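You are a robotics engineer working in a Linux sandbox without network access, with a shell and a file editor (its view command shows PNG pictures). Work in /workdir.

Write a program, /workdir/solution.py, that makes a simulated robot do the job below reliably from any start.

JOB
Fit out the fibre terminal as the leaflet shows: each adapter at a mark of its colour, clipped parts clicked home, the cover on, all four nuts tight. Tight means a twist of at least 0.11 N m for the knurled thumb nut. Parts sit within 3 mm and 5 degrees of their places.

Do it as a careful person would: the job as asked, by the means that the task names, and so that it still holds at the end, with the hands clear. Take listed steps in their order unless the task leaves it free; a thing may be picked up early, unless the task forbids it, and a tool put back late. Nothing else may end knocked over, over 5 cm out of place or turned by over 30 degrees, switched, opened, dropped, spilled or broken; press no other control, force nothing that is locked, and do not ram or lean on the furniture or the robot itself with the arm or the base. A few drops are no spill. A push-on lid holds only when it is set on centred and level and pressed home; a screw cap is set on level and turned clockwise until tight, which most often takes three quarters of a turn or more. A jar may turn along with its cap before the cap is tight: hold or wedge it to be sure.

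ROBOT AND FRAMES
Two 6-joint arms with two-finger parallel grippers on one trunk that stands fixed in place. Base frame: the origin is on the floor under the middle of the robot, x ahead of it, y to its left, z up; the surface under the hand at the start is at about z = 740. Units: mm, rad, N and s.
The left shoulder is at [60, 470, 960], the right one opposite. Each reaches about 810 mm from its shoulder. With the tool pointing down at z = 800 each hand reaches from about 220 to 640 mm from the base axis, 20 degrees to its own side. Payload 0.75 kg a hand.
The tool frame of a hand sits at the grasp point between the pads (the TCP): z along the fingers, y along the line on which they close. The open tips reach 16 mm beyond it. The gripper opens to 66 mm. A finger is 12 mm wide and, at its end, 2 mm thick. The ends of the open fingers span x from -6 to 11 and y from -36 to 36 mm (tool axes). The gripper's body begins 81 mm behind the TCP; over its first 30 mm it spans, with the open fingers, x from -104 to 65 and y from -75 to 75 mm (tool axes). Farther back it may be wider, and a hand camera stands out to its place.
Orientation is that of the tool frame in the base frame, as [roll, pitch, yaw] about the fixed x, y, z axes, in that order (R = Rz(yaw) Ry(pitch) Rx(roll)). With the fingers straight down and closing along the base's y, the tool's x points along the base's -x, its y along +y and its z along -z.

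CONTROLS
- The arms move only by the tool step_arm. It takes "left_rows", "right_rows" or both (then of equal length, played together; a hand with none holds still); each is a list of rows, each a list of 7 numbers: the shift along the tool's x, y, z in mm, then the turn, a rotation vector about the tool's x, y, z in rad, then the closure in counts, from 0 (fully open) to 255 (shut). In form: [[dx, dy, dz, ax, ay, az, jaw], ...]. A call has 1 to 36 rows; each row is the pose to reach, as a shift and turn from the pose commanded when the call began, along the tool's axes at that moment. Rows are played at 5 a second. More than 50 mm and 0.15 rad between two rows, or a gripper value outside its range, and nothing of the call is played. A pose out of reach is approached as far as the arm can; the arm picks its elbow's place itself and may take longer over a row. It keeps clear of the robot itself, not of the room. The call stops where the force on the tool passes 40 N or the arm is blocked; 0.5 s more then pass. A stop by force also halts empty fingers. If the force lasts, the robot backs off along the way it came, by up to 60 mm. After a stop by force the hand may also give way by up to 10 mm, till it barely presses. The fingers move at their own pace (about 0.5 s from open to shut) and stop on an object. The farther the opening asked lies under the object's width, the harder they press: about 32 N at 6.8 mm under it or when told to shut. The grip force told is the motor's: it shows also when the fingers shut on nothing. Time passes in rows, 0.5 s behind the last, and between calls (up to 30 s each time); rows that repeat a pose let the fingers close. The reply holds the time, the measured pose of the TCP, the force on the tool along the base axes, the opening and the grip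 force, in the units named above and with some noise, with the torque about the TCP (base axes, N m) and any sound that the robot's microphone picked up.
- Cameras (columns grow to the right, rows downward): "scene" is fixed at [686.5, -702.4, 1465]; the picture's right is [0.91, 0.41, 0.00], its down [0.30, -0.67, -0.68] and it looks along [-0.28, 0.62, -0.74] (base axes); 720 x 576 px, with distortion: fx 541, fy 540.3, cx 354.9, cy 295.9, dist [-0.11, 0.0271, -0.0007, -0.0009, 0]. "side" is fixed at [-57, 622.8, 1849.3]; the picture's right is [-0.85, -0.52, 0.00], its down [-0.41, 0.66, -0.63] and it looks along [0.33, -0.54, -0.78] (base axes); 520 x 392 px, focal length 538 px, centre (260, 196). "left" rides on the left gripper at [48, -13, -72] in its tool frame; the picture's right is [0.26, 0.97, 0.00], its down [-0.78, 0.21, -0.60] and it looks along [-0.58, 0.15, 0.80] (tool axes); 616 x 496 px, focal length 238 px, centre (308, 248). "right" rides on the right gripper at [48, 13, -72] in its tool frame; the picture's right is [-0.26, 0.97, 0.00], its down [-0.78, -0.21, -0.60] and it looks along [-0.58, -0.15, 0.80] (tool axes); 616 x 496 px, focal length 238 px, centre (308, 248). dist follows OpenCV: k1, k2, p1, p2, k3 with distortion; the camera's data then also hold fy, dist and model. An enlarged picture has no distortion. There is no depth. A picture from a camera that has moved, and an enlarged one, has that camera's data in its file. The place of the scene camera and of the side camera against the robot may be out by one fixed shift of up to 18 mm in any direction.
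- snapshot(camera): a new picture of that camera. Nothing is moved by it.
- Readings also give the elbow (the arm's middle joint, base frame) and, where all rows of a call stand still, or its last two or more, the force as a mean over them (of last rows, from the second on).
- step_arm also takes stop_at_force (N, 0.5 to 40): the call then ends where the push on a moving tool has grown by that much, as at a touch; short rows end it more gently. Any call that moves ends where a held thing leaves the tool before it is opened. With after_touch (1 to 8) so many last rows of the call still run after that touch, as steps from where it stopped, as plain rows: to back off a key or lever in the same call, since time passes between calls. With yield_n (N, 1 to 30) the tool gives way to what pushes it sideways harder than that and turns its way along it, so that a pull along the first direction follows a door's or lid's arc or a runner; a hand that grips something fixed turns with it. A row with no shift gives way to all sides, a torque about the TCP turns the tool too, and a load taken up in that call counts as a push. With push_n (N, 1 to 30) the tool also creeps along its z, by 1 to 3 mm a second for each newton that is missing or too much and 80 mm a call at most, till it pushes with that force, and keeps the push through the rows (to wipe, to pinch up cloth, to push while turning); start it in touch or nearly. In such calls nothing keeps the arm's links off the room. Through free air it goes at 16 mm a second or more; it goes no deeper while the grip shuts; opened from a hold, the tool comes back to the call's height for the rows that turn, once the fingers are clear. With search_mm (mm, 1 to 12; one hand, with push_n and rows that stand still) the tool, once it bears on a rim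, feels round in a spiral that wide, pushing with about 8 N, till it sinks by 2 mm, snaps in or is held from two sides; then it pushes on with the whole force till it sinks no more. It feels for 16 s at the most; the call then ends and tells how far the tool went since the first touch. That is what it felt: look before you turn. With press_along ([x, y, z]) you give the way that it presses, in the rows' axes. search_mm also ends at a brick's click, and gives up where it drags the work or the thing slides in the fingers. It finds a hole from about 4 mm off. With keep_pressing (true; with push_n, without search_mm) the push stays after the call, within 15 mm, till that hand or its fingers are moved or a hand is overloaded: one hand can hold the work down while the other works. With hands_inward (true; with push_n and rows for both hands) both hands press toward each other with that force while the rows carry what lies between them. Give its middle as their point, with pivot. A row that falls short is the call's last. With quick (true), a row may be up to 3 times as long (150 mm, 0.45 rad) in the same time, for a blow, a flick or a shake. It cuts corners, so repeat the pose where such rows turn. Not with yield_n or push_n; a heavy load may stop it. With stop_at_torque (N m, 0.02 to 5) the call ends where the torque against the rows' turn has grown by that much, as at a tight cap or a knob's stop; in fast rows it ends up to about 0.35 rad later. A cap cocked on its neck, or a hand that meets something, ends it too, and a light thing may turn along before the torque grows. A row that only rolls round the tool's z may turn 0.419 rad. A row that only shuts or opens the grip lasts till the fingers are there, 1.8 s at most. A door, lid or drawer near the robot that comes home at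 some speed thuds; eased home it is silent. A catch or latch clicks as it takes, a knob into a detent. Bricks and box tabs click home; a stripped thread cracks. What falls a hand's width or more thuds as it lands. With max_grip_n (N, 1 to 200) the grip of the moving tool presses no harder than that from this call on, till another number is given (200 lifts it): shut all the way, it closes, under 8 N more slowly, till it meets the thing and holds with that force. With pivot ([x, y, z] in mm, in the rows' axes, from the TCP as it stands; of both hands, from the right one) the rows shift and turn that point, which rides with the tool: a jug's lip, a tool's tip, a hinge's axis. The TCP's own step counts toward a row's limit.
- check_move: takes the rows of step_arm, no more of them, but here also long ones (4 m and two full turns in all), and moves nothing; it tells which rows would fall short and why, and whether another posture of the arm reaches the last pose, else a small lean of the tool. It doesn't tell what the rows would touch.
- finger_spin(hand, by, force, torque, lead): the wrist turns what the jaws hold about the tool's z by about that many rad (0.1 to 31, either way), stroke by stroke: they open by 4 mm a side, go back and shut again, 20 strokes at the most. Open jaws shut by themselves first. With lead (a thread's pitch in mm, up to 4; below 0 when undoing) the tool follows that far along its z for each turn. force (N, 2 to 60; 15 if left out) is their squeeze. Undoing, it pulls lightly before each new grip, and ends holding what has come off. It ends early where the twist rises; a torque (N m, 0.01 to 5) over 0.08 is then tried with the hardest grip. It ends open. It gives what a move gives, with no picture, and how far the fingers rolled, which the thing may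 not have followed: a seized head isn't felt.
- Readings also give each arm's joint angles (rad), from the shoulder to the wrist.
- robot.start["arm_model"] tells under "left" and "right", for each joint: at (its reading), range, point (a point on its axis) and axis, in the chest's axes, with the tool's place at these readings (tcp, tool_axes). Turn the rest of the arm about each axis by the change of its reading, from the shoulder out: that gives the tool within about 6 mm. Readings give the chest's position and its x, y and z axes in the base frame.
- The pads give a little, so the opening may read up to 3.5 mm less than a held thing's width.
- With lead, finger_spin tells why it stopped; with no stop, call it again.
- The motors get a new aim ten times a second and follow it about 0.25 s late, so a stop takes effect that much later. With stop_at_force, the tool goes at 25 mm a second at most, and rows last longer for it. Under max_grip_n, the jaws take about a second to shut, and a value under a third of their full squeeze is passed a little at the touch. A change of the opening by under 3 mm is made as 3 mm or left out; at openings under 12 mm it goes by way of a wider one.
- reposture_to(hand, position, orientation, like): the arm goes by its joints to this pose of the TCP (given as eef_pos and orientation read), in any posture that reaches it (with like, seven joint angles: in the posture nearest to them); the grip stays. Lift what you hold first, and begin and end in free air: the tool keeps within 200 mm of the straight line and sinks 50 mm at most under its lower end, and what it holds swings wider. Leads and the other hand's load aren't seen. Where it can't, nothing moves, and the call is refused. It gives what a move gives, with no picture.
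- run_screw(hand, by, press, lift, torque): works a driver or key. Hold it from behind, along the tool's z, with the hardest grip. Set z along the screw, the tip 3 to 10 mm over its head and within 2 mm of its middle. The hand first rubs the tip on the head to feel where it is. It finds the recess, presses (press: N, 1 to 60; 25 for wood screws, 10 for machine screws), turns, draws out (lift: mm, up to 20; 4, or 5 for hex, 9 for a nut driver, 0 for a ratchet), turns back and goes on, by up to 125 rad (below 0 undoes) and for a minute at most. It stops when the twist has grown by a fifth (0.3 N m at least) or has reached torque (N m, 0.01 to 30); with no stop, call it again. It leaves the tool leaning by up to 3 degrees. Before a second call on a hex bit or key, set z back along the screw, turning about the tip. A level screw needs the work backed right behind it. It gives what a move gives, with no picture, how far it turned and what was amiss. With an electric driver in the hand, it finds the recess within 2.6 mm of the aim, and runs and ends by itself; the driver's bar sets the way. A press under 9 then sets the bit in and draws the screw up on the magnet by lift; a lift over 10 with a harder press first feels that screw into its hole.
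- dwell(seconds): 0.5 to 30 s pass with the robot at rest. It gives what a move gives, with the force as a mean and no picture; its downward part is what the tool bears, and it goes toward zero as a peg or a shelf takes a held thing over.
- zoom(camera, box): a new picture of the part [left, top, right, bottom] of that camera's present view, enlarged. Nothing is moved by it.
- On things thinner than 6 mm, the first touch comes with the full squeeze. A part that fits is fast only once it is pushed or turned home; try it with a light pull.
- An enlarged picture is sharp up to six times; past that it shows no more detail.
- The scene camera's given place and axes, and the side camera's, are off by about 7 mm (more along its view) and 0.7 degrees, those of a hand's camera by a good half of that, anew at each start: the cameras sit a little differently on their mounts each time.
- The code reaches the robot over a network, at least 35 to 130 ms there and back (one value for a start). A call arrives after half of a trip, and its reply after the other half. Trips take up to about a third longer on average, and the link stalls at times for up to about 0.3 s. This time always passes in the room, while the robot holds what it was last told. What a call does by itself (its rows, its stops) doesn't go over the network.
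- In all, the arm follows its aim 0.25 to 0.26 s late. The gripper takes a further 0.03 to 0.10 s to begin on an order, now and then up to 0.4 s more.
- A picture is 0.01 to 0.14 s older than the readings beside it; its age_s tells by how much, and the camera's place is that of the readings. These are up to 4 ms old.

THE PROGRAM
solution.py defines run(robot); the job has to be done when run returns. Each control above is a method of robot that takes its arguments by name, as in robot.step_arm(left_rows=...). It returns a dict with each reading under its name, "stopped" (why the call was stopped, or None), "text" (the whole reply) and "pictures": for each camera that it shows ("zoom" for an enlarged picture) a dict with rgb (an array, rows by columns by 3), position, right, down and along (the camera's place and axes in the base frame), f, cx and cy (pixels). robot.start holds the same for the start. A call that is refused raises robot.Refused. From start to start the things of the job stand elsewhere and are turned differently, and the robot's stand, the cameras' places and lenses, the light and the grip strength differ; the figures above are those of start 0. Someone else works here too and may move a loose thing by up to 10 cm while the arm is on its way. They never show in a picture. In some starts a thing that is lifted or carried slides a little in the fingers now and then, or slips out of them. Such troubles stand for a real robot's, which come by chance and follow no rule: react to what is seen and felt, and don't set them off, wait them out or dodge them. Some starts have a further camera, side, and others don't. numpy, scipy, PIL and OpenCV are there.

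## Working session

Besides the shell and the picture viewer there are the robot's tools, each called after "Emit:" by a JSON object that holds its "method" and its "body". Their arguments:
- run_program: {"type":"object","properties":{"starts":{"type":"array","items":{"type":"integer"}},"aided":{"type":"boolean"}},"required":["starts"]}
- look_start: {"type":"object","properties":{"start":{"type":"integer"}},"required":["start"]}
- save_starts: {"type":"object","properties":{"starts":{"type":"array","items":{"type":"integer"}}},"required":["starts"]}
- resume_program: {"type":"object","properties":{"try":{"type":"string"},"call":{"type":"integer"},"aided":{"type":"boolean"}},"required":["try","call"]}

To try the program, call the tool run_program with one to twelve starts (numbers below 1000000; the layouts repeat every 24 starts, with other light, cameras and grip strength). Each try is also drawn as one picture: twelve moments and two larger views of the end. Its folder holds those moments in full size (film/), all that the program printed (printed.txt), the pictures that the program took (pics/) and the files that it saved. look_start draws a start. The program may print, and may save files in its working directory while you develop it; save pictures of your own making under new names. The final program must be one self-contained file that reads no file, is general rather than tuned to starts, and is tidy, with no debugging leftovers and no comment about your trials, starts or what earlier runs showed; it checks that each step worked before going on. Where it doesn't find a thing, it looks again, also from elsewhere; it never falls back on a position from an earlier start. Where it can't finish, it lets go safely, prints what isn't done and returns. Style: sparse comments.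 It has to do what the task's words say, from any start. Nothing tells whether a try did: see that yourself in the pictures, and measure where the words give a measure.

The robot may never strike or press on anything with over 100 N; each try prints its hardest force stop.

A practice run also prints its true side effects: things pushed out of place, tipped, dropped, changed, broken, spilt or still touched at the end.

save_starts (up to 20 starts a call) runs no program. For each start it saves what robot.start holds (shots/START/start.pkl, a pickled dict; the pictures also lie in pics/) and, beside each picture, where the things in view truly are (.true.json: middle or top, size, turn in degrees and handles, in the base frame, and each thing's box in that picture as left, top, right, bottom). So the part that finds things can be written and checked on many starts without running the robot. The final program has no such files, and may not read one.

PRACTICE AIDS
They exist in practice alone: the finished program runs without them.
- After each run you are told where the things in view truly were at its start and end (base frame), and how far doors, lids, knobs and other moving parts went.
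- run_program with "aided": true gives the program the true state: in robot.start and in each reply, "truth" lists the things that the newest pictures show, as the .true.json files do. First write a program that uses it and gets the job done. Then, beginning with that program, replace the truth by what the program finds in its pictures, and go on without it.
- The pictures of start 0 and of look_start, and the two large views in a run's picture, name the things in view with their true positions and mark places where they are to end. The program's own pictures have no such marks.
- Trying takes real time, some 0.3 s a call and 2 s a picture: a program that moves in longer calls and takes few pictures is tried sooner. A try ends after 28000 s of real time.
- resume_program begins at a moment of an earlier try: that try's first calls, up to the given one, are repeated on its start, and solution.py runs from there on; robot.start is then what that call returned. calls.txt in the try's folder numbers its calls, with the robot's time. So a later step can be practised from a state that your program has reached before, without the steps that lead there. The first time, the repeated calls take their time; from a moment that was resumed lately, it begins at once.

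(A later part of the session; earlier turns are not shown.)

```bash
cd /workdir; cat src/j_hands.py src/k_spot.py
```

```text
# ---------------------------------------------------------------- moving about, picking up and setting down

def fit_thing(view, shape, T, others, info, stages, reaches=(1.5, 0.8, 0.5), axes=None, enough=0.85):
    """Fits a shape that is expected at T in the base frame; info and stages are along the base's axes or the given ones."""
    F = pose(apply(T, shape.centre), axes)
    own, start = inv(F) @ T, inv(view.camera) @ F

    def edges(C):
        back = inv(view.camera @ C)
        return Edges(view, [(shape, own)], C, [(s, back @ at) for s, at in others], inv(F) @ pose(Z * TABLE), F[2, :3])

    fit = Fit(start, -1)
    for first in range(len(stages)):
        if fit.support < enough:
            C = hunt(edges, start, np.zeros(3), stages[first:], 500)
            fit = max(fit, refine([edges(C)], C, start, info, reaches), key=lambda fit: fit.support)
    fit.world = view.camera @ fit.T @ own
    return fit


ON_TABLE = spread((6, 6, 0.7), (0.4, 0.4, 12))
NEARBY = (((2.5, 2.5, 0.3), (0.1, 0.1, 6), 0.002, 1.5), ((0.8, 0.8, 0.3), (0.1, 0.1, 2), 0.002, 0.6))
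ANYHOW = spread(6, 12), ((3, 11, 0.02, 1.6), (1, 3.5, 0.008, 0.7))


def shows_underside(view, T):
    """Whether a standing grommet shows the dark grooves that run beside its web underneath."""
    x, y = np.meshgrid(np.linspace(-4.5, 4.5, 19), np.arange(-50, 51) / 10)
    uv = view.pixels(apply(T, np.stack([x, y, 0 * x + GROMMET.size[2]], -1)))
    across = np.median(view.sample(uv).mean(2), 1, keepdims=True)
    dips = cv2.morphologyEx(across, cv2.MORPH_BLACKHAT, np.ones((23, 1)))[12:-12]
    return T[2, 2] > 0.9 and unit(view.eye - T[:3, 3])[2] > 0.85 and view.shows(uv).all() and dips.sum() > 6


class Bench:
    """What is known of the table, and the arms' ways across it."""

    def __init__(self, robot):
        self.robot = robot
        self.arms = [Arm(robot, "right"), Arm(robot, "left")]
        self.shell, self.loose, self.sites = Part(shell_kind, None), [], []
        self.ground = np.full(MAP_SIZE[::-1], TABLE, np.float32)
        self.ground[:PLATFORM_X] = PLATFORM_TOP
        self.usable = np.zeros(self.ground.shape, np.uint8)
        self.held, self.grasp, self.hand, self.mirages, self.setbacks = None, None, self.arms[0], [], 0

    @property
    def W(self):
        return self.shell.T

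    def seated(self):
        return [Part(site.kind, self.W @ site.at) for site in self.sites if site.filled]

    def parts(self, but=None):
        return [part for part in [self.shell] + self.seated() + self.loose if part is not but and part is not self.held]

    def relief(self, but=None, extra=()):
        return Relief(self.ground, self.usable, self.parts(but) + list(extra), 0.7 * max(self.setbacks - 1, 0))

    def around(self, point, but=None, within=70):
        return [(part.kind.shape, part.T) for part in self.parts(but)
                if norm((part.middle - point)[:2]) < within + part.kind.radius]

    def park(self, arm):
        T = pose((300, 1.15 * arm.chain.shoulder[1], 990), DOWN)
        if norm(arm.tool[:3, 3] - T[:3, 3]) > 25:
            self.go(arm, T)

    def travel(self, arm, T, jaw=None):
        for other in self.arms:
            if other is not arm:
                self.park(other)
        self.hand = arm
        self.go(arm, T, jaw)

    def go(self, arm, T, jaw=None):
        """Up, across and down again, no higher than what lies between demands."""
        relief, start = self.relief(), arm.tool
        load = None if self.held is None else apply(self.grasp, self.held.kind.hull)
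        opening = max(arm.opening, jaw or 0)
        lowest = lambda tool: apply(tool, np.vstack([FINGERS, BODY] + ([] if load is None else [load])))[:, 2].min()

        def column(tool, level):
            rise = max(level - lowest(tool), 0)
            qs = arm.chain.ik(np.array([shifted(tool, Z * h) for h in np.linspace(0, rise, int(rise / 22) + 2)]))
            qs[1:, 2] = np.maximum(qs[1:, 2], np.minimum(qs[0, 2], 0.55))
            return list(qs)

        far = norm((T - start)[:2, 3]) > 50
        for level in TABLE + np.array([22, 36, 52, 65, 85, 110, 150, 200])[2 * far:]:
            up, down = column(start, level), column(T, level)[::-1]
            a, b = up[-1], down[0]
            count = int(np.abs((b - a) * [14, 12, 10, 8, 8, 8]).max()) + 2
            across_q = np.linspace(a, b, 6 * count)
            across = arm.chain.fk(across_q)
            if (min(relief.clearance(across, o, load).min() for o in (opening, arm.opening)) > 7
                    and arm.leeway(across_q).min() > 14):
                break
        s = np.linspace(0, 1, count + 1)[1:]
        across = [a + (b - a) * u for u in 0.5 * s + 0.25 * (1 - np.cos(PI * s))]
        rising = norm(up[-1] - up[0]) > 1e-3
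        if rising and jaw is not None and not arm.glide(up[1:], rest=False):
            raise Trouble("the arm was stopped on its way up")
        path = (up[1:] + [a] if rising and jaw is None else []) + across
        if not arm.glide(path + ([b] + down[1:] if norm(down[-1] - b) > 1e-3 else []), jaw):
            raise Trouble("the arm was stopped on its way")

    def sight_part(self, arm, part):
        """Fits a loose part from where the hand is; returns its pose as that arm sees it, or None."""
        view = close_up(arm, part.middle, part.kind.radius + 9)
        if view is None:
            return None
        fit = fit_thing(view, part.kind.shape, part.T, self.around(part.middle, part),
                        *(ANYHOW if part.perched else (ON_TABLE, NEARBY)))
        LOG(view, fit, "sight " + part.kind.name)
        if fit.support < (0.7 if part.perched else 0.62) or fit.count < 30:
            return None
        return part.kind.upended(fit.world) if part.kind is grommet and shows_underside(view, fit.world) else fit.world

    def reach(self, arm, part, grip):
        """Has a last look at the part and brings the fingers down to it; returns its pose, or None if it lies differently."""
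        kind, planned = part.kind, part.T
        look = nudge(grip.tools, (-7, 0, -45, 0, 0, 0))
        relief = self.relief()
        while look[2, 3] < 900 and (relief.clearance(look[None], grip.opening + 8)[0] < 5
                                    or arm.leeway(arm.chain.ik(look[None]))[0] < 14):
            look = shifted(look, Z * 6)
        self.travel(arm, look, jaw=grip.opening)
        seen = self.sight_part(arm, part)
        if seen is None:
            self.mirages.append(part)
            raise Lost(part)
        if kind.round:
            seen = seen @ turned(Z, -gap(planned, seen)[5])
        part.T = seen if part.perched else levelled(kind, seen)
        change = gap(planned, part.T)
        if norm(change[:3]) > 4 or norm(change[3:]) > 0.14:
            SAY("  differently", change)
            return None
        T = shifted(part.T, apply(seen, kind.bulk.centre) - part.middle)
        tool = T @ inv(planned) @ grip.tools
        above = shifted(tool, Z * max(apply(part.T, kind.hull)[:, 2].max() + 8 - apply(tool, Z * TIP)[2], 8))
        if relief.clearance(arm.chain.fk(np.array(arm.line(above, 6))), grip.opening).min() < 2:
            self.go(arm, above)
        aim = arm.settle_over(above, [Z * TIP], 1.1, 3)
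        drop = (tool - above)[:3, 3]
        free = arm.glide([arm.chain.ik(shifted(aim, drop * s)) for s in (0.4, 0.75, 1)])
        for _ in range(2):
            SAY("  down", (arm.tool - tool)[:3, 3])
            if free and arm.tool[2, 3] > tool[2, 3] + 1:
                drop = drop + np.clip((tool - arm.tool)[:3, 3], -3, 3)
                free = arm.glide([arm.chain.ik(shifted(aim, drop))])
        if not free or arm.tool[2, 3] > tool[2, 3] + 3:
            arm.slide(shifted(above, Z * 15))
            raise Trouble("the fingers did not get round the " + kind.name)
        SAY("pick", kind.name, arm.name, "miss", gap(tool, arm.tool)[:3], "z", seen[2, 3] - part.T[2, 3], "change", change[:3])
        return T

    def pick(self, arm, part, grip):
        """Takes the part, unless it lies a little differently."""
        kind, T = part.kind, self.reach(arm, part, grip)
        if T is None:
            return False
        arm.stay(3, jaw=0)
        SAY("  opening", arm.opening, grip.width)
        if not (0.6 * kind.spans.min() < arm.opening if part.perched else -4.5 < arm.opening - grip.width < 3):
            arm.stay(2, jaw=grip.opening)
            arm.slide(shifted(arm.tool, Z * 30))
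            self.mirages.append(part)
            raise Lost(part)
        self.held, self.grasp = part, inv(arm.tool) @ T
        self.grasp[1, 3] -= apply(self.grasp, kind.pinch if part.T[2, 2] > 0.9 else kind.bulk.centre)[1]
        self.taken_at, arm.load = arm.tool, kind.weight
        return True

    def dropped(self, arm):
        return arm.opening < 0.5 * self.held.kind.spans.min() or "left the tool" in arm.stop

    def check_hold(self, arm):
        if self.dropped(arm):
            raise Trouble("the " + self.held.kind.name + " slipped out of the fingers")

    def let_go(self, arm, rise=30):
        """Opens as wide as there is room, so that no finger catches on the way up."""
        openings = np.minimum(arm.opening + np.array([26, 20, 15, 11, 8]), OPEN)
        clear = self.relief().clearance(np.array([arm.tool] * 5), openings + 4)
        opening = openings[(clear >= min(clear[-1] - 0.3, 4)).argmax()]
        arm.load, self.held = 0.0, None
        arm.play([arm.command(arm.q)] * 4, jaw=opening)
        SAY("  let go", opening, arm.opening, clear)
        if openings[-1] < arm.opening < opening - 2:
            arm.stay(3, jaw=arm.opening - 4)
        arm.slide(shifted(arm.tool, Z * rise), 10, rest=False)

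    def set_down(self, arm, tool):
        self.travel(arm, shifted(tool, Z * 6))
        arm.slide(tool, 3)
        self.check_hold(arm)
        self.let_go(arm)


class Lost(Trouble):
    def __init__(self, part, why="is not where it should be"):
        super().__init__("the " + part.kind.name + " " + why)
        part.lost = True


# ---------------------------------------------------------------- spotting things on the table

LEAFLET = Shape([(0, 300, -215, 215, -1, 0, WHITE)])
LEAFLET_SLOPE = turned(Y, -rad(60))


def fit_leaflet(view, W):
    """The pose of the middle of the leaflet's foot, somewhere behind the shell, and how well it fits."""
    best = flat(W[0, 3] + 230, W[1, 3], TABLE)
    for reach, blur in ((1.0, 2.5), (0.15, 1.0)):
        edges = Edges(view, [(LEAFLET, LEAFLET_SLOPE)], inv(view.camera) @ best, floor=HERE)
        dx, dy, yaw = combos(*(np.linspace(-r, r, n) * reach for r, n in ((110, 45), (160, 33), (0.3, 25))))
        tried = best @ poses(np.c_[dx, dy, 0 * dx], about(2, yaw))
        score = scan(edges, inv(view.camera) @ tried, blur) if len(edges.P) > 20 else 0 * dx
        best = tried[score.argmax()]
    return best, score.max()


def patches(view):
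    """For each material, masks of the pixels that may show it; the view's scale is in pixels per mm."""
    light, scale = view.log.mean(2), view.scale
    tint = view.log - light[..., None]
    tint = tint - np.median(tint[norm(tint, axis=2) < np.percentile(norm(tint, axis=2), 60)], axis=0)
    hues = np.log(ALBEDO[list(HUES)] + 12)
    likeness = unit(tint) @ unit(hues - hues.mean(1, keepdims=True)).T
    vivid = norm(tint, axis=2) > 0.16
    found = {hue: [vivid & (likeness.argmax(2) == k) & (likeness.max(2) > 0.9)] for k, hue in enumerate(HUES)}
    square = lambda mm: np.ones((int(mm * scale) | 1,) * 2, np.uint8)
    dark = cv2.morphologyEx(light, cv2.MORPH_BLACKHAT, square(34)) * ~vivid
    broad = cv2.morphologyEx(light, cv2.MORPH_BLACKHAT, square(75)) * ~vivid
    pale = cv2.morphologyEx(light, cv2.MORPH_TOPHAT, square(26)) * ~vivid
    busy = norm(np.concatenate(view.slope(1.0), 2), axis=2) > 0.16
    found.update({BLACK: [dark > 0.33, dark > 0.6], SLATE: [broad > 0.3, broad > 0.55], WHITE: [pale > 0.12],
                  STEEL: [pale > 0.1, (pale > 0.1) | (dark > 0.35) | (busy & ~vivid)]})
    close = lambda mask, mm: cv2.morphologyEx(mask.astype(np.uint8), cv2.MORPH_CLOSE, disc(int(mm * scale) + 1))
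    return {key: [close(mask, {YELLOW: 6, STEEL: 3.5}.get(key, 3)) for mask in masks] for key, masks in found.items()}


def spot(view, kind, rests, open_ground):
    """Fits of a kind of part, lying in one of the given ways, to the patches of its material."""
    guesses, scale, step = [], view.scale, max(int(2.2 * view.scale), 1)
    for mask, R in product(view.masks[kind.shape.material[0]], rests):
        rest, size = kind.resting(R, 0, 0), np.abs(R) @ (kind.shape.size if kind is not cover else (64, 16, 60))
        half, symmetric = size[:2].min() / 2, kind.round and abs(R[2, 2]) > 0.9
        depth = cv2.distanceTransform(mask, cv2.DIST_L2, 3)[::step, ::step] / scale
        count, labels = cv2.connectedComponents((depth > 0.55 * half).astype(np.uint8))
        for k in range(1, count):
            seeds = view.ground(np.argwhere(labels == k)[:, ::-1] * step, TABLE + 0.55 * size[2])
            seeds = seeds[open_ground(seeds)]
            if (not len(seeds) or depth[labels == k].max() > 1.3 * half + 0.6 * size[2] + 3
                    or norm(np.ptp(seeds, axis=0)) < 0.5 * (size[:2].max() - 2 * half) - 3):
                continue
            seeds, best = seeds[::len(seeds) // 150 + 1] * [1, 1, 0], (0, None, None)
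            for yaw in yaws_of(kind, R)[:1 if symmetric else None]:
                T = flat(*seeds.mean(0), yaw) @ rest
                edges = Edges(view, [(kind.shape, HERE)], inv(view.camera) @ T, floor=inv(T) @ pose(Z * TABLE),
                              up=T[2, :3], pixels=6 + kind.radius / 8)
                yaws = yaw + np.linspace(-PI, PI, 1 if symmetric else 3 + int(kind.radius / 12), endpoint=False) / 12
                tried = (poses(seeds[:, None], about(2, yaws)[None]) @ rest).reshape(-1, 4, 4)
                score = scan(edges, inv(view.camera) @ tried, 1.3 * scale) if len(edges.P) > 10 else np.zeros(len(tried))
                best = max(best, (score.max(), tried[score.argmax()], mask), key=lambda guess: guess[0])
            if best[0] > 0.27 and filled(view, kind, best[1], mask) > 0.5:
                guesses.append(best)
    fits = []
    for _, T, mask in sorted(guesses, key=lambda guess: -guess[0])[:2 * kind.count + 2]:
        if all(fit.support < 0.9 or norm(apply(T, kind.bulk.centre) - apply(fit.world, kind.bulk.centre)) > 4 for fit in fits):
            fit = fit_thing(view, kind.shape, T, view.known, ON_TABLE, [((1.2, 1.2, 0.3), (0.1, 0.1, 3), 0.004, 1.0)], (2, 1, 0.6))
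            fit.support *= min(filled(view, kind, fit.world, mask) / 0.8, 1)
            fits.append(fit)
    return fits


def filled(view, kind, T, mask):
    """The share of a part's outline in the picture that the mask fills."""
    ring = cv2.convexHull(view.pixels(apply(T, np.vstack(solids(kind.shape)))).astype(np.float32))[:, 0]
    uv = np.stack(combos(*np.linspace(ring.min(0), ring.max(0), 24).T), -1)
    uv = uv[np.isfinite(cast_all([(kind.shape, T)], view.eye, view.rays(uv) @ view.camera[:3, :3].T)[0])]
    seen = np.round(uv[view.shows(uv)]).astype(int)
    return mask[seen[:, 1], seen[:, 0]].mean() if len(seen) > 0.6 * len(uv) else 0.0


def rests_of(kind, fallen):
    """The ways in which a part may lie: as laid out, or after a fall."""
    usual = {grommet: ON_SIDE[:1], splitter: [np.eye(3), ON_SIDE[0]]}.get(kind, [np.eye(3)])
    if not fallen or kind in (deck, cover):
        return usual
    sides = ON_SIDE[:1] + ([] if kind.round or kind.radius > 20 else [rot(Y * PI / 2)])
    return [np.eye(3)] + sides + ([] if kind.alike else [rot(X * PI)])


def yaws_of(kind, R):
    return np.arange(6 if kind.alike or abs(R[2, 2]) > 0.9 else 12) * PI / 6


def fit_lying(view, kind, T, rests, others):
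    """The best fit of a part that lies on the table in one of the given ways, about where T has it."""
    middle, along = apply(T, kind.bulk.centre), lambda R: heading(R[:3, int(abs(R[2, 0]) > 0.7)])
    starts = [T] + [kind.resting(rot(Z * (along(T) - along(R))) @ R, *middle[:2]) for R in rests]
    stages = (((5, 5, 0.3), (0.1, 0.1, 9), 0.002, 1.8),) + NEARBY
    return max((fit_thing(view, kind.shape, start, others, ON_TABLE, stages) for start in starts), key=lambda fit: fit.support)


def strays(view, kind, region):
    """Pixels in a region's largest patches of a part's colour that the known things do not explain."""
    material, scale = BLACK if kind is splitter else kind.shape.material[0], view.scale
    alike = {BLUE: [MARK], GREEN: [MARK], BLACK: [HOLE, STEEL], SLATE: [BLACK, HOLE, STEEL]}.get(material, []) + [material]
    uv = np.stack(np.meshgrid(*(np.arange(0, n, 3) for n in view.size)), -1)
    shown = cast_all(view.known, view.eye, view.rays(uv).reshape(-1, 3) @ view.camera[:3, :3].T)[2].reshape(uv.shape[:2])
    explained = cv2.dilate((np.isin(shown, alike) | view.blind[::3, ::3]).astype(np.uint8), disc(int(0.6 * scale) + 1))
    novel = (view.masks[material][0][::3, ::3] > explained) * region(view.ground(uv, TABLE + 12))
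    density, found = cv2.GaussianBlur(novel.astype(np.float32), (0, 0), 0.13 * kind.radius * scale), []
    while len(found) < 3 and density.max() > (0.04 if kind is splitter else 0.2):
        found.append(uv.reshape(-1, 2)[density.argmax()])
        density[norm(uv - found[-1], axis=2) < 1.2 * kind.radius * scale] = 0
    return found


def fit_tumbled(view, kind, middle, likely, others):
    """The best fit of a part that may lie in any way about that middle, most likely with the given orientation."""
    turns = [rot(CHANCE.normal(size=3) * 0.15) @ rot(Z * yaw) @ R for R in rests_of(kind, True) for yaw in yaws_of(kind, R)]
    wide = (1 + kind.radius / 6, 11, 0.025, 1.4 + kind.radius / 40)
    fits = []
    for R in [likely] * 4 + turns:
        start = pose(middle - R @ kind.shape.centre, R)
        fits.append(fit_thing(view, kind.shape, start, (), spread(25, 25), (wide,) + ANYHOW[1], enough=0))
    return best_of(view, kind, [fit.world for fit in sorted(fits, key=lambda fit: -fit.support)[:4]], others)


def best_of(view, kind, guesses, others):
    """The best fit from these poses, without favouring those that hide most of the part."""
    fits = [fit_thing(view, kind.shape, T, others, *ANYHOW) for T in guesses]
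    most = max(fit.count for fit in fits)
    for fit in fits:
        fit.support *= min(fit.count / (0.7 * most + 10), 1) * (apply(fit.world, kind.shape.centre)[2] > TABLE)
    return max(fits, key=lambda fit: fit.support)


def fit_leaning_cover(view, region):
    """The best fit of the cover, tilted or lying on the shell, with its handle on any pale patch; or None."""
    step = int(3.5 * view.scale) + 1
    depth = cv2.distanceTransform(view.masks[WHITE][0], cv2.DIST_L2, 3)[::step, ::step] / view.scale
    uv = np.argwhere(depth > 4.5)[:, ::-1] * step
    handles = np.vstack([view.ground(uv, TABLE + height) for height in (36, 48, 60, 72)])
    handles, guesses = handles[region(handles)], []
    for yaw in np.arange(36) * PI / 36 if len(handles) else ():
        some = handles[CHANCE.integers(len(handles), size=6000)] + CHANCE.normal(size=(6000, 3)) * (1.5, 1.5, 4)
        R = Rotation.from_rotvec(CHANCE.normal(size=(6000, 3)) * (0.2, 0.1, 0.03)).as_matrix()
        tried = poses(some, rot(Z * yaw) @ R) @ pose(-Z * 31)
        middle = flat(*view.ground(view.size / 2, TABLE), yaw)
        edges = Edges(view, [(COVER, HERE)], inv(view.camera) @ middle, floor=HERE, pixels=3)
        score = scan(edges, inv(view.camera) @ tried, 2.2 * view.scale)
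        guesses.append((score.max(), tried[score.argmax()]))
    guesses = [T for _, T in sorted(guesses, key=lambda guess: -guess[0])[:8]]
    return best_of(view, cover, guesses, view.known) if guesses else None


def overlap(a, b):
    """Whether the middle of either part lies within the other."""
    def within(point, part):
        off = np.abs((point - part.middle) * [1, 1, 0] @ part.T[:3, :3])
        return (off < part.kind.bulk.size / 2 + 2).all()
    return within(a.middle, b) or within(b.middle, a)
```

```bash
cd /workdir; cat src/l_survey.py
```

```text
# ---------------------------------------------------------------- calibrating and surveying

COARSE, FINE = ((280, 450, 620), 300), ((240, 365, 535, 660), 400)


class Surveyor(Bench):
    """Finds the shell, calibrates both arms on it, and then finds everything else."""

    def outlook(self, arms, point, distance, yaws=np.arange(12) * PI / 6, tilts=(0, 12, 24, 36, 48), towards=None):
        """The arm and tool pose that see a point most easily from that distance, or None."""
        relief, best = self.relief(), (np.inf, None)
        for arm in arms:
            out = heading(point - arm.chain.shoulder)
            ways = out + np.array([0, 0.7, -0.7, PI]) if towards is None else [towards]
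            yaw, tilt, way = combos(yaws, rad(tilts), ways)
            tools = np.array([viewpoint(arm, point, distance, leaning(*a)) for a in zip(yaw, tilt, way)])
            cost = strain(arm, tools) + (tilt / 0.45) ** 2 + 0.05 * norm(arm.chain.ik(tools) - arm.q, axis=1)
            cost[relief.clearance(tools, OPEN) < 12] = np.inf
            if cost.min() < best[0]:
                best = cost.min(), (arm, tools[cost.argmin()])
        return best[1]

    def veiled(self):
        """How much of the shell's usual support is left under the cover."""
        covers = [self.held] + self.seated()
        return 0.68 if any(part and part.kind is cover for part in covers) else 1.0

    def fitted_out(self):
        """The shell and what sits firmly in it, and the things in it that only hide these."""
        inside = [(site.kind.shape, site.at) for site in self.sites if site.done]
        return [(SHELL, HERE)] + [t for t in inside if t[0] is not HOLDER], [t for t in inside if t[0] is HOLDER]

    def find_shell(self, arms, guesses=()):
        """Looks over the bench until the shell shows; returns the arm, its view and the fit."""
        best = (0.62 * self.veiled(), None)
        for dx, dy in ((0, 0), (0, 120), (0, -120), (90, 60), (-90, -60), (-90, 200), (90, -200)):
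            found = self.outlook(arms, self.W[:3, 3] + (dx, dy, 0), 340, yaws=(0, 0.5, -0.5))
            if found is not None and best[0] < (0.72 if guesses else 0.76) * self.veiled():
                self.travel(*found, jaw=OPEN)
                view = snapshot(self.hand)
                for W in shell_candidates(view, TABLE) + list(guesses):
                    fit = fit_shell(view, W, *self.fitted_out(), widths=(2.5, 6))
                    SAY("first", fit.support, fit.count)
                    if fit.count > 150 and fit.support > best[0]:
                        best = fit.support, (self.hand, view, fit)
        if best[1] is None:
            raise Trouble("the shell is nowhere to be seen")
        return best[1]

    def varied_poses(self, arm, count, rng):
        """Tool poses that see the shell from postures as different as possible, the nearest first."""
        tools = np.array([viewpoint(arm, self.W[:3, 3], rng.uniform(215, 330),
                                    leaning(rng.uniform(-PI, PI), rng.uniform(0, 0.6), rng.uniform(-PI, PI)))
                          for _ in range(2500)])
        tools = tools[(strain(arm, tools) < 2.5) & (self.relief().clearance(tools, OPEN) > 15)]
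        q = arm.chain.ik(tools) * [2, 2, 1.5, 1, 1, 0.5]
        chosen = [norm(q - arm.q * [2, 2, 1.5, 1, 1, 0.5], axis=1).argmin()]
        while len(chosen) < count:
            chosen.append(norm(q[:, None] - q[chosen], axis=2).min(1).argmax())
        order = chosen[:1]
        while len(order) < len(set(chosen)):
            order.append(min(set(chosen) - set(order), key=lambda k: norm(q[k] - q[order[-1]])))
        return tools[order]

    def calibrate_arm(self, arm, rng):
        """Calibrates the arm on the shell; returns how blue its marks are in each good view."""
        marks = []
        for tool in self.varied_poses(arm, 8, rng):
            self.travel(arm, tool, jaw=OPEN)
            view = snapshot(arm)
            fit = fit_shell(view, self.W)
            for W in shell_candidates(view, TABLE):
                if fit.support < 0.72 and W[:3, 0] @ self.W[:3, 0] > 0.9:
                    fit = fit_shell(view, W, widths=(2.5, 6))
            if fit.support > 0.72:
                marks.append(blueness_of_marks(view, fit.T))
                arm.sightings.append((view.motors, fit.T, fit.info))
                fingers = fit_fingers(arm, view)
                if fingers.support > 0.9 and sum(seen[0] is None for seen in arm.sightings) < 3:
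                    arm.sightings.append((None, fingers.T, fingers.info))
                self.shell.T, _ = calibrate(self.arms, self.W)
            SAY("cal", fit.support)
        return marks

    def get_bearings(self):
        """Calibrates both arms on the shell and reads the colours of its marks."""
        rng = np.random.default_rng(0)
        self.shell.T = flat(420, -70, TABLE)
        self.set_ground(flat(560, 0), 2000, 75)
        for _ in range(3):
            arm, view, fit = self.find_shell(self.arms[:1])
            for each in self.arms:
                each.sightings = [(view.motors, fit.T, fit.info)] if each is arm else []
            self.shell.T, _ = calibrate(self.arms, view.camera @ fit.T)
            self.set_ground(flat(self.W[0, 3] + 160, 0), 2000, 60)
            marks = [self.calibrate_arm(arm, rng) for arm in self.arms]
            self.shell.T, misses = calibrate(self.arms, self.W)
            SAY("W", self.W[:3, 3], np.degrees(heading(self.W[:, 0])), "misses", misses.round(1).tolist())
            SAY([(np.degrees(arm.offset), gap(arm.told_mount, arm.mount) * [1, 1, 1, 57, 57, 57]) for arm in self.arms])
            if min(map(len, marks)) >= 5 and np.mean(misses < 7) > 0.8:
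                return adapters_for(np.array(marks[0] + marks[1]))
        raise Trouble("the arms could not be calibrated on the shell")

    def set_ground(self, leaflet, width, unknown):
        """Charts the platform and the leaflet, with a margin of height for things not yet found."""
        x, y = np.meshgrid(*(np.arange(n) + c for n, c in zip(MAP_SIZE[::-1], MAP_CORNER)), indexing="ij")
        local = apply(inv(leaflet), np.stack([x, y, 0 * x], -1))
        slope = np.clip(1.75 * (local[..., 0] + 8), 0, 280) * (np.abs(local[..., 1]) < width / 2)
        self.ground[:] = TABLE + np.maximum(slope, unknown)
        self.ground[:PLATFORM_X] = PLATFORM_TOP + unknown / 3

    def find_leaflet(self):
        for dy in (0, 90, -90):
            found = self.outlook(self.arms, self.W[:3, 3] + (220, dy, 0), 400, yaws=(0,))
            if found is not None:
                self.travel(*found, jaw=OPEN)
                leaflet, score = fit_leaflet(snapshot(found[0]), self.W)
                SAY("leaflet", leaflet[:2, 3], np.degrees(heading(leaflet[:, 0])), score)
                if score > 0.4:
                    return leaflet, 470
        return flat(self.W[0, 3] + 190, self.W[1, 3]), 2000

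    def overlook(self, point, distance, field=0.34):
        """An enlarged picture of the bench round a point, with its patches, or None where no hand gets there."""
        found = self.outlook(self.arms, point, distance, yaws=(0, 0.3, -0.3))
        found = found or self.outlook(self.arms, point, distance - 70)
        if found is None:
            return None
        self.travel(*found, jaw=OPEN)
        view = close_up(self.hand, point, field * distance)
        view.scale, view.known = view.f / norm(point - view.eye), self.around(point, within=200)
        view.masks = patches(view)
        return view

    def outside_shell(self, part):
        return shell_distance(apply(part.T, part.kind.hull), self.W[None, :2, 3], heading(self.W[:, :1])).min() > 0.3

    def lying(self, view, kinds, fallen=False):
        """Parts of these kinds that lie on the table in a view and are not known yet, each with its support."""
        known = self.relief().fine

        def open_ground(P):
            sight = P[:, None] + (view.eye - P)[:, None] * np.linspace(0, 0.6, 12)[:, None]
            hidden = (look_up(known, sight) > np.maximum(sight[..., 2], self.ground.min()) + 1).any(1)
            return ~hidden & (P[:, 0] > 195) & (P[:, 0] < 780) & (np.abs(P[:, 1]) < 620)

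        found = [(fit.support, Part(kind, levelled(kind, fit.world))) for kind in kinds
                 for fit in spot(view, kind, rests_of(kind, fallen), open_ground)]
        return [(support, part) for support, part in found if support > 0.45 and self.outside_shell(part)
                and not any(overlap(part, other) for other in self.loose)]

    def second_looks(self, found, fallen=False):
        """The best of these finds, the doubtful ones fitted again in pictures of their own."""
        results = []
        for support, part in sorted(found, key=lambda c: -c[0]):
            kind = part.kind
            if any(other.kind is kind and overlap(part, other) for _, other in results) or len(results) > 3:
                continue
            view = close_up(self.hand, part.middle, kind.radius + 14) if support < 0.9 else None
            if view is not None:
                fit = fit_lying(view, kind, part.T, rests_of(kind, fallen), self.around(part.middle))
                LOG(view, fit, "second %.2f %s" % (support, kind.name))
                SAY("  second look", kind.name, support, fit.support, part.middle)
                support, part = (support + 2 * fit.support) / 3, Part(kind, levelled(kind, fit.world))
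            results.append((support, part))
        return results

    def tumbled_fits(self, view, last, under_last, relief):
        """Fits of a part that may lie on other things: at stray patches of its colour, or under where it last was."""
        kind, half = last.kind, last.kind.shape.size.min() / 2
        cramped = lambda P: (look_up(self.usable, P) > 0) & (look_up(relief.room, P) < kind.radius)
        if kind is cover:
            yield fit_leaning_cover(view, cramped)
            return
        levels = TABLE + half + np.arange(60.0, -1, -1)[:, None]
        lines = [view.ground(uv, levels) for uv in strays(view, kind, cramped)]
        lines += [apply(last.T, kind.shape.centre) * [1, 1, 0] + Z * levels] if under_last else []
        for line in lines:
            middle = line[np.r_[line[:-1, 2] < look_up(relief.fine, line[:-1]) + half - 3, True].argmax()]
            close = close_up(self.hand, middle, 1.3 * kind.radius + 12)
            fit = close and fit_tumbled(close, kind, middle, last.T[:3, :3], self.around(middle))
            LOG(close, fit, "perched " + kind.name)
            yield fit

    def perching(self, view, last, under_last):
        """Those of the tumbled fits that rest on something and have the part's colour, each with its support."""
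        kind, relief, found = last.kind, self.relief(), []
        for fit in filter(None, self.tumbled_fits(view, last, under_last, relief)):
            part = Part(kind, fit.world)
            part.perched = not (lies_flat(kind, part.T) and self.outside_shell(part))
            part.T = part.T if part.perched else levelled(kind, part.T)
            hull = apply(part.T, kind.hull)
            over = hull[:, 2] - look_up(relief.fine, hull)
            colour = filled(view, kind, part.T, view.masks[kind.shape.material[0]][-1])
            SAY("  tumbled", kind.name, fit.support, part.middle, part.T[2, :3], part.perched, colour, over.min(), np.mean(over < -10))
            if (over.min() < 9 and np.mean(over < -10) < 0.35
                    and all(norm(part.middle - other.middle) > kind.shape.size.min() / 2 for other in self.parts()[1:])):
                found.append((fit.support * min(colour / 0.65, 1) - 0.06, part))
                if found[-1][0] > 0.74:
                    break
        return found

    def missing(self):
        kinds = [part.kind for part in self.loose + self.seated()]
        return [kind for kind in LOOSE if kinds.count(kind) < kind.count]

    def adopt(self, candidates, least):
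        for support, part in sorted(candidates, key=lambda c: -c[0]):
            doubts = sum(other.kind is part.kind and overlap(part, other) for other in self.mirages)
            rivals = [other for other in self.loose if other.kind is part.kind or not part.perched]
            if support > least + 0.07 * doubts and part.kind in self.missing() and not any(overlap(part, o) for o in rivals):
                self.loose.append(part)
                SAY("found", part.kind.name, support, part.middle, part.T[2, :3])

    def tiles(self, xs, reach):
        """Points to look at that cover the bench, in a winding order."""
        return [np.array([x, self.centre_y + y, TABLE]) for k, y in enumerate(range(-reach, reach + 1, 200))
                for x in xs[::(-1) ** k]]

    def search(self, last):
        """Looks for a missing part round where it last was, then in the shell and all over the bench."""
        kind, near, candidates = last.kind, np.r_[last.middle[:2], TABLE], []
        ring = [near + 90 * rot(Z * a)[0] for a in np.arange(4) * PI / 2]
        tiles = sorted(self.tiles(*COARSE) + self.tiles(*FINE), key=lambda point: norm(point - near))
        for k, point in enumerate([near] + ring + [self.W[:3, 3]] + tiles):
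            view = self.overlook(point, 300 if k < 6 else 370, 0.31 + kind.radius / 500) if kind in self.missing() else None
            if view is not None:
                candidates += self.second_looks(self.lying(view, [kind], True), True)
                self.adopt(candidates, 0.72)
                if kind in self.missing() and k < 6:
                    candidates += self.perching(view, last, k == 0)
                    self.adopt(candidates, 0.72)
        self.adopt(candidates, 0.62)

    def recheck(self, point):
        """Marks the parts round a point that no longer lie where they did."""
        found = self.outlook(self.arms, np.r_[point[:2], TABLE], 300)
        if found is not None:
            self.travel(*found, jaw=OPEN)
            for part in self.loose:
                if norm((part.middle - point)[:2]) < 130 and self.sight_part(found[0], part) is None:
                    part.lost = True

    def survey(self):
        self.centre_y, leaflet = self.W[1, 3], self.find_leaflet()
        self.set_ground(*leaflet, 45)
        views = (self.overlook(point, 400) for point in self.tiles(*COARSE))
        candidates = [found for view in views if view for found in self.lying(view, LOOSE)]
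        self.adopt(candidates, 0.8)
        doubtful = [np.r_[part.middle[:2], TABLE] for _, part in sorted(candidates, key=lambda c: -c[0])
                    if part.kind in self.missing() and not any(overlap(part, other) for other in self.loose)]
        for point in doubtful[:4] + self.tiles(*FINE):
            view = self.overlook(point, 350) if self.missing() else None
            if view is not None:
                candidates += self.second_looks(self.lying(view, self.missing()))
                self.adopt(candidates, 0.8)
        self.adopt(candidates, 0.62)
        self.set_ground(*leaflet, 0)
        on_table = np.vstack([apply(part.T, cover.hull) if part.kind is cover else part.middle for part in self.parts()])
        cv2.fillConvexPoly(self.usable, cv2.convexHull(cells(on_table).copy()), 1)
        self.usable = cv2.dilate(self.usable, disc(12))


def blueness_of_marks(view, T):
    """How much bluer than green each slot's mark looks; not a number where it is hidden."""
    marks, eye = np.array([(x, MARK_Y, 4.05) for x in SLOTS]), inv(T)[:3, 3]
    uv = view.project(apply(T, marks))
    colours = view.sample(uv[None])[0]
    return np.where(view.shows(uv) & (SHELL.cast(eye, marks - eye)[2] == MARK), colours[:, 2] - colours[:, 1], np.nan)


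def adapters_for(blueness):
    """The kind of adapter that each slot's mark asks for."""
    if np.isnan(blueness).all(0).any():
        raise Trouble("a slot's mark was never in view")
    rank = np.argsort(np.argsort(-np.nanmedian(blueness, 0)))
    SAY("marks", np.nanmedian(blueness, 0), np.isfinite(blueness).sum(0))
    return [blue_adapter if r < blue_adapter.count else green_adapter for r in rank]
```

```bash
cd /workdir; cat src/m_seat.py; cat dev/build.py; cat dev/x5.py
```

```text
# ---------------------------------------------------------------- seating parts

STILL_HELD = spread((1, 0.7, 0.3), (0.5, 0.7, 1.0)), (((0.7, 0.5, 0.2), 0.5, 0.001, 0.6),)
SLID = spread((4, 0.7, 4), (0.7, 9, 1.2)), (((2.5, 0.5, 2.5), (0.5, 6, 0.7), 0.001, 1.5), (0.6, (0.3, 2, 0.4), 0.003, 0.6))


class Seater(Surveyor):
    """Brings held parts into their sites."""

    def sight_shell(self, arm):
        """Fits the shell from where the hand is, as that arm sees it."""
        view, (things, others) = snapshot(arm), self.fitted_out()
        others += [] if self.held is None else [(self.held.kind.shape, inv(self.W) @ view.tool @ self.grasp)]
        edges = lambda T: Edges(view, things, T, others, floor=HERE)
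        start, fits = inv(view.camera) @ self.W, []
        for stages in ([(1.5, 0.6, 0.005, 1.2)], [((9, 9, 1), (0.2, 0.2, 4), 0.003, 2.2), (2, 0.8, 0.005, 1.2)]):
            T = hunt(edges, start, SHELL.centre, stages, 500 if len(stages) == 1 else 3000)
            fits.append(refine([edges(T)], T, start, spread((20, 20, 2), (0.5, 0.5, 8)), (2, 1, 0.6)))
            if fits[-1].support > 0.74 * self.veiled():
                break
        fit = max(fits, key=lambda fit: fit.support)
        LOG(view, fit, "shell")
        SAY("  shell %.2f" % fit.support, fit.count, gap(self.W, view.camera @ fit.T) * [1, 1, 1, 57, 57, 57])
        if fit.support < 0.62 * self.veiled():
            raise Lost(self.shell)
        self.shell.T = view.camera @ fit.T

    def sight_held(self, arm):
        """Fits the part in the fingers, first where it was and then as if it had slid between the pads."""
        kind = self.held.kind
        view = close_up(arm, apply(arm.tool @ self.grasp, kind.shape.centre), kind.radius + 6)
        T, shape = view.tool @ self.grasp, SHADED_COVER if kind is cover else kind.shape
        near, far = (fit_thing(view, shape, T, self.around(T[:3, 3]), info, stages, axes=view.tool[:3, :3])
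                     for info, stages in (STILL_HELD, SLID))
        fit = far if far.support > near.support + (0.12 if kind is splitter else 0.07) else near
        LOG(view, fit, "held " + kind.name)
        SAY("  held %.2f %.2f" % (near.support, far.support), gap(T, near.world) * [1, 1, 1, 57, 57, 57], gap(T, far.world) * [1, 1, 1, 57, 57, 57])
        self.grasp = inv(view.tool) @ fit.world
        if fit.support < (0.5 if kind is splitter else 0.6) or (fit.world[2, 2] < np.cos(rad(12)) and view.tool[2, 2] < -0.99):
            raise Trouble("the " + kind.name + " has shifted in the fingers")

    def home_tool(self, arm, site):
        """The tool pose at which the held part sits in its site, with the camera over the shell if that is easy."""
        options = site_tools(site, self.W)
        inward = options[:, :3, 0] @ (self.W[:3, 3] - apply(self.W, site.at[:3, 3]))
        best = options[(strain(arm, options) - inward / 400).argmin()]
        R = (inv(self.W @ site.at) @ best @ self.grasp)[:3, :3]
        yaw = heading(R[:, 0]) if site.kind.round else round(heading(R[:, 0]) / PI) * PI
        return self.W @ site.at @ turned(Z, yaw) @ inv(self.grasp)

    def shows_seated(self, arm, site):
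        self.sight_shell(arm)
        T = self.W @ site.at
        view = close_up(arm, apply(T, site.kind.shape.centre), site.kind.radius + 6)
        if view is None:
            return False
        others = [(shape, at) for shape, at in self.around(T[:3, 3]) if norm(at - T) > 0.1]
        loose = 2 if site.kind is nut and not site.tight else 0
        fit = fit_thing(view, site.kind.shape, shifted(T, Z * loose), others, spread((0.7, 0.7, 1 + loose), 0.7),
                        (((0.5, 0.5, 0.5 + loose), 0.5, 0.003, 0.7),))
        LOG(view, fit, "seat " + site.kind.name)
        SAY("  seat %.2f" % fit.support, gap(T, fit.world) * [1, 1, 1, 57, 57, 57])
        off = gap(T, fit.world)[:3]
        if loose and fit.support > 0.65 and off[2] > 3.5 and site.turn > TURNS:
            site.turn = 0.0  # it has not taken the thread
        return fit.support > 0.65 and norm(off) < 3 + 2.5 * loose

    def confirm(self, site):
        """Looks for the site's part in its place, from where the hand is and then from other sides."""
        if not self.setbacks and self.shows_seated(self.hand, site):
            return
        point = apply(self.W @ site.at, site.kind.shape.centre)
        for yaw in CHANCE.uniform(0, PI) + np.arange(3) * 2 * PI / 3:
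            found = self.outlook(self.arms, point, 150 + site.kind.radius / 2, yaws=yaw + np.array([-0.5, 0, 0.5]))
            if found is not None:
                self.travel(*found, jaw=OPEN)
                if self.shows_seated(found[0], site):
                    return
        site.filled = False
        self.loose.append(Part(site.kind, self.W @ site.at))
        raise Lost(self.loose[-1])

    def push(self, arm, aim, force, aside=np.zeros(3)):
        """The command that bears down with that force from a little under the tool's present height."""
        sunk = shifted(aim, aside + Z * (arm.tool[2, 3] - 2.5 - aim[2, 3]))
        way = np.clip((arm.chain.ik(shifted(aim, 2 * aside - Z * 6)) - arm.chain.ik(aim)) / 0.002, -1, 1)
        return arm.command(arm.chain.ik(sunk), way) + arm.lead(-Z * force)

    def wriggle(self, arm, aim):
        """Eases a part that has caught high up and bears down on it again from other sides; returns whether it sinks."""
        caught = arm.tool[2, 3]
        aim = shifted(aim, Z * (caught - aim[2, 3]))
        tip = pose(apply(aim, Z * TIP))
        for lean, k, sign in product((0, 1), (0, 1), (1, -1)):
            axis = sign * self.W[:3, k]
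            moved = tip @ turned(axis, rad(3)) @ inv(tip) @ aim if lean else shifted(aim, 1.5 * axis)
            arm.glide([arm.chain.ik(shifted(moved, Z * 2.5))] * 2, rest=False)
            for _ in range(2):
                arm.play([self.push(arm, moved, 3)] * 2)
            SAY("   wriggle", lean, k, sign, arm.tool[2, 3] - caught)
            if arm.tool[2, 3] < caught - 1.5:
                return True
        return False

    def press(self, arm, site, home, aim):
        """Pushes down ever harder, rocking where the part sticks, until it snaps or rests."""
        snaps, height = arm.snaps, lambda: arm.tool[2, 3] - home[2, 3]
        most, caught = (24, max(0.68 * site.entry, 5)) if site.kind.clicks else (8, 5)
        for force in np.arange(4, most + 1, 4):
            for _ in range(5):
                before = height()
                arm.play([self.push(arm, aim, force)] * 2)
                SAY("   F", force, gap(home, arm.tool)[:3] * [1, 1, -1], arm.force, arm.heard())
                if arm.snaps > snaps:
                    return
                if height() > before - 0.8:
                    break
            if force in (4, 12) and height() > (2.0 if force == 4 else 0.5):
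                ways = [0 * X] + [3.5 * sign * self.W[:3, k] for k in (0, 1) for sign in (1, -1)]
                arm.play([self.push(arm, aim, force, way) for way in ways[::-1] for _ in range(3)])
                SAY("   rock", gap(home, arm.tool)[:3] * [1, 1, -1], arm.force, arm.heard())
            if arm.snaps > snaps or (height() > caught and not self.wriggle(arm, aim)):
                return

    def enter(self, arm, site):
        """Lowers the held part until it is in its guides; returns the tool's home pose and the aim for it."""
        kind, bias = site.kind, np.zeros(3)
        bite = 1.0 if kind is nut else 1.5 if kind is splitter else 2.5
        self.travel(arm, shifted(self.home_tool(arm, site), Z * (site.entry + 10)))
        for _ in range(8):
            self.check_hold(arm)
            self.sight_shell(arm)
            self.sight_held(arm)
            home = self.home_tool(arm, site)
            guided = apply(self.grasp, kind.guided)
            aim = arm.settle_over(shifted(home, Z * (site.entry + 3)), guided, 0.6, 5)
            aim = shifted(aim, bias - Z * (site.entry + 3))
            arm.glide([arm.chain.ik(shifted(aim, Z * (site.entry + h))) for h in (1, -1, -bite - 0.5, -bite - 2)], rest=False)
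            SAY("  tap", gap(home, arm.tool)[:3] * [1, 1, -1], "entry", site.entry, arm.force, arm.heard())
            if arm.tool[2, 3] - home[2, 3] > site.entry - bite:
                arm.play([self.push(arm, aim, 2)] * 2)
                SAY("  tap2", gap(home, arm.tool)[:3] * [1, 1, -1])
            miss = (apply(arm.tool, guided) - apply(home, guided)) * [1, 1, 0]
            if arm.tool[2, 3] - home[2, 3] < site.entry - bite or norm(miss, axis=1).max() < 0.7:
                return home, aim
            bias = np.clip(bias - 0.4 * miss.mean(0), -1.5, 1.5)
            arm.slide(shifted(home, Z * (site.entry + 10)), 6)
        raise Trouble("the " + kind.name + " does not go in")


# ---------------------------------------------------------------- nuts

THREAD, TURNS, STROKE, TWIST = 4.8, 12 * PI, 2.8, 0.2
NUT_JAW, ROLL = 32.0, np.eye(6)[5]


class Fitter(Seater):
    def round_nut(self, arm, at, roll, pad):
        """The upright tool pose with a nut that far along the pads and the wrist rolled so."""
        R = leaning(0)
        for _ in range(3):
            T = pose(at - R @ (pad, 0, TIP + 7), R)
            R = R @ rot(Z * wrap(roll - arm.chain.ik(T)[5]))
        return T

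    def sight_nut(self, arm, at):
        view = close_up(arm, at + Z * 7, 20)
        stages = (((3, 3, 0.5), 0.1, 0.001, 1.4), ((0.8, 0.8, 0.3), 0.1, 0.001, 0.6))
        fit = view and fit_thing(view, NUT, pose(at), [(SHELL, self.W)], spread((6, 6, 0.5), 0.5), stages)
        LOG(view, fit, "nut")
        if not fit or fit.support < 0.65:
            raise Trouble("the nut is not on its stud")
        SAY("  nut %.2f" % fit.support, fit.world[:3, 3] - at, "in tool", apply(inv(view.tool), fit.world[:3, 3]))
        return np.r_[fit.world[:2, 3], at[2]]

    def regrip(self, arm, at, roll, pad):
        """Rolls the open fingers back and shuts them on the nut that stands about there."""
        arm.play([np.r_[arm.aim[:5], roll - arm.offset[5]]], jaw=NUT_JAW)
        at = self.sight_nut(arm, at)
        tool = self.round_nut(arm, at, roll, pad)
        if (np.abs(gap(tool, arm.tool)[:3]) > (1.2, 2, 2)).any():
            arm.settle_over(tool, [Z * TIP], 1.1, 3)
        arm.stay(3, jaw=0)
        if abs(arm.opening - 17) > 2.5:
            arm.stay(2, jaw=NUT_JAW)
            raise Trouble("the fingers missed the nut")
        return at

    def bearing_down(self, arm, force):
        """What to add to the command so that the hand holds the shell still while it turns a nut."""
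        return self.push(arm, arm.tool, force) - arm.command(arm.q)

    def spin(self, arm, site, by):
        """One stroke on a nut that should still run freely; returns whether it was felt to bind."""
        start, rest, aim = arm.q[5], arm.aim, arm.aim + self.bearing_down(arm, 3)
        before = arm.tool  #DEV
        whole = arm.play([aim + ROLL * a for a in np.linspace(0, by, int(by / 0.3) + 2)], stop_at_torque=0.25)
        binds, turn = not whole or arm.twist > np.median(arm.drags) + TWIST, arm.q[5] - start
        arm.drags += [] if binds else [arm.twist]
        site.turn += turn
        SAY("spin %.2f" % site.turn, (arm.tool - before)[:3, 3], "F", arm.force, "twist", arm.twist, arm.opening)
        arm.play([rest + ROLL * turn])
        arm.stay(2, jaw=NUT_JAW)
        return binds

    def wind(self, arm, site, at):
        """Turns the nut bit by bit until it holds or the pads ride up its knurl; returns the twist that it took."""
        start, rest, tool = arm.q[5], arm.aim, arm.tool
        aim, twists, openings = rest + self.bearing_down(arm, 7), [0.0], [arm.opening]
        for turn in np.arange(0.2, 2.7, 0.2):
            pivoted = arm.chain.ik(pose(at) @ turned(Z, -turn) @ pose(-at) @ tool) - arm.chain.ik(tool)
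            free = arm.play([aim + pivoted])
            twists.append(arm.twist - np.median(arm.drags))
            openings.append(arm.opening)
            held = np.convolve(twists, (0.5, 0.5), "valid").max()
            SAY("   wind %.2f" % (site.turn + arm.q[5] - start), twists[-1], arm.opening, apply(arm.tool @ inv(tool), at) - at, arm.force)
            slipping = held > TWIST and (twists[-1] < held - 0.05 or arm.opening > min(openings) + 0.6)
            if not free or slipping or held > 1.5 * TWIST or arm.opening < 14.5:
                break
        site.turn += arm.q[5] - start
        arm.play([rest + pivoted])
        arm.stay(2, jaw=NUT_JAW)
        return held

    def tighten(self, site):
        """Screws down the nut that sits on its stud, until it holds the twist."""
        arm, at, snug = self.hand, apply(self.W, site.at[:3, 3]), False
        if norm(apply(arm.tool, Z * (TIP + 7)) - at) > 20:
            arm = fitters(self.arms, site, self.W, (1.3, np.inf))[0]
            self.travel(arm, self.round_nut(arm, at + Z * 22, -STROKE, 0), jaw=NUT_JAW)
        seat, winds = at[2], 0
        try:
            while not site.tight and winds < 6:
                at[2], free = seat + max(THREAD * (1 - site.turn / TURNS), 0), TURNS - 0.4 - site.turn
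                if free > 0.5 and not snug:
                    at = self.regrip(arm, at, -STROKE, 0.8)
                    snug = self.spin(arm, site, min(free, 2 * STROKE))
                else:
                    at = self.regrip(arm, at, -1.3 + CHANCE.uniform(-1, 1) * (self.setbacks > 0), PAD_X)
                    site.tight, snug, winds = self.wind(arm, site, at) > TWIST - 0.01 * winds, False, winds + 1
                self.shell.T = shifted(self.W, (at - apply(self.W, site.at[:3, 3])) * [1, 1, 0])
        finally:
            arm.slide(shifted(arm.tool, Z * 30), 10, jaw=NUT_JAW)
        if not site.tight:
            raise Trouble("the nut does not come tight")
import glob,ast,sys,re
src=''.join(open(f).read() for f in sorted(glob.glob('/workdir/src/*.py')))
tree=ast.parse(src); kill=set()
for n in ast.walk(tree):
    if isinstance(n,ast.Expr) and isinstance(n.value,ast.Call) and getattr(n.value.func,'id','') in('SAY','LOG','DEV','MARK_STEP'):
        kill|=set(range(n.lineno,n.end_lineno+1))
lines=[l for i,l in enumerate(src.split('\n'),1) if i not in kill and not l.endswith('#DEV')]
out='\n'.join(lines)
ast.parse(out)
open(sys.argv[1] if len(sys.argv)>1 else '/workdir/solution.py','w').write(out)
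print(len(lines),'lines; longest',max(map(len,lines)))
t=ast.parse(out)
names=[n.id for n in ast.walk(t) if isinstance(n,ast.Name) and isinstance(n.ctx,ast.Load)]+[n.attr for n in ast.walk(t) if isinstance(n,ast.Attribute) and isinstance(n.ctx,ast.Load)]
for n in ast.walk(t):
    if isinstance(n,(ast.FunctionDef,ast.ClassDef)) and n.name not in names and not n.name.startswith('__'): print('unused',n.name)
    if isinstance(n,ast.Attribute) and isinstance(n.ctx,ast.Store) and n.attr not in names: print('unused attr',n.attr,n.lineno)
for n in t.body:
    if isinstance(n,ast.Assign):
        for m in ast.walk(n):
            if isinstance(m,ast.Name) and isinstance(m.ctx,ast.Store) and m.id not in names: print('unused const',m.id)
for f in ast.walk(t):
    if isinstance(f,ast.FunctionDef):
        loads={n.id for n in ast.walk(f) if isinstance(n,ast.Name) and isinstance(n.ctx,ast.Load)}
        for n in ast.walk(f):
            if isinstance(n,ast.Name) and isinstance(n.ctx,ast.Store) and n.id not in loads and n.id!='_': print('unused local',f.name,n.id)
        for a in f.args.args:
            if a.arg not in loads and a.arg!='self': print('unused arg',f.name,a.arg)
import builtins
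defined={n.id for n in ast.walk(t) if isinstance(n,ast.Name) and isinstance(n.ctx,ast.Store)}|{n.name for n in ast.walk(t) if isinstance(n,(ast.FunctionDef,ast.ClassDef))}|{n.arg for n in ast.walk(t) if isinstance(n,ast.arg)}|{(a.asname or a.name) for n in ast.walk(t) if isinstance(n,(ast.Import,ast.ImportFrom)) for a in n.names}|{n.name for n in ast.walk(t) if isinstance(n,ast.ExceptHandler)}|set(dir(builtins))
for n in ast.walk(t):
    if isinstance(n,ast.Name) and n.id not in defined: print('UNDEFINED',n.id,n.lineno)
from lib import *
import traceback,copy,time
Arm.heard=lambda a:[l for l in a.text.split('\n') if not l.startswith(('left','right','time','chest','stops so'))]
class Proxy:
    def __init__(s,r,n=0): s._r=r; s.n=n; s.start=r.start; s.Refused=r.Refused; s.t=0
    def __getattr__(s,k):
        f=getattr(s._r,k)
        def g(**a):
            s.n+=1; r=f(**a); s.t=r.get('time_s',s.t)
            if r.get('stopped') or k in('finger_spin',) or 'heard' in r['text'] or 'short' in r['text'] or 'would meet' in r['text']:
                SAY('  [%d %s]'%(s.n,k),[l for l in r['text'].split('\n') if 'short' in l or 'meet' in l or not l.startswith(('left','right','time','chest','stops so'))])
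            return r
        return g
def save(b,name):
    r=b.robot; b.robot=None
    for a in b.arms: a.robot=None; a.sightings=[]
    b.calls=r.n
    kinds={id(k):k.name for k in LOOSE+(shell_kind,)}
    class P(pickle.Pickler):
        def persistent_id(s,o): return kinds.get(id(o))
    g,u=b.ground,b.usable
    import gzip
    with gzip.open(name,'wb',compresslevel=1) as f: P(f).dump(b.__dict__)
    b.robot=r
    for a in b.arms: a.robot=r
def load(name,cls,robot=None):
    import gzip
    kinds={k.name:k for k in LOOSE+(shell_kind,)}
    class U(pickle.Unpickler):
        def persistent_load(s,i): return kinds[i]
    b=cls.__new__(cls); b.__dict__.update(U(gzip.open(name,'rb')).load())
    if robot is not None:
        b.robot=Proxy(robot,b.calls)
        for a in b.arms: a.robot=b.robot; a.snaps=0; a.take(robot.start)
    return b
def pic(v): return dict(rgb=v.rgb,f=v.f,cx=v.c[0]+.5,cy=v.c[1]+.5,motors=v.motors,opening=v.opening)
```

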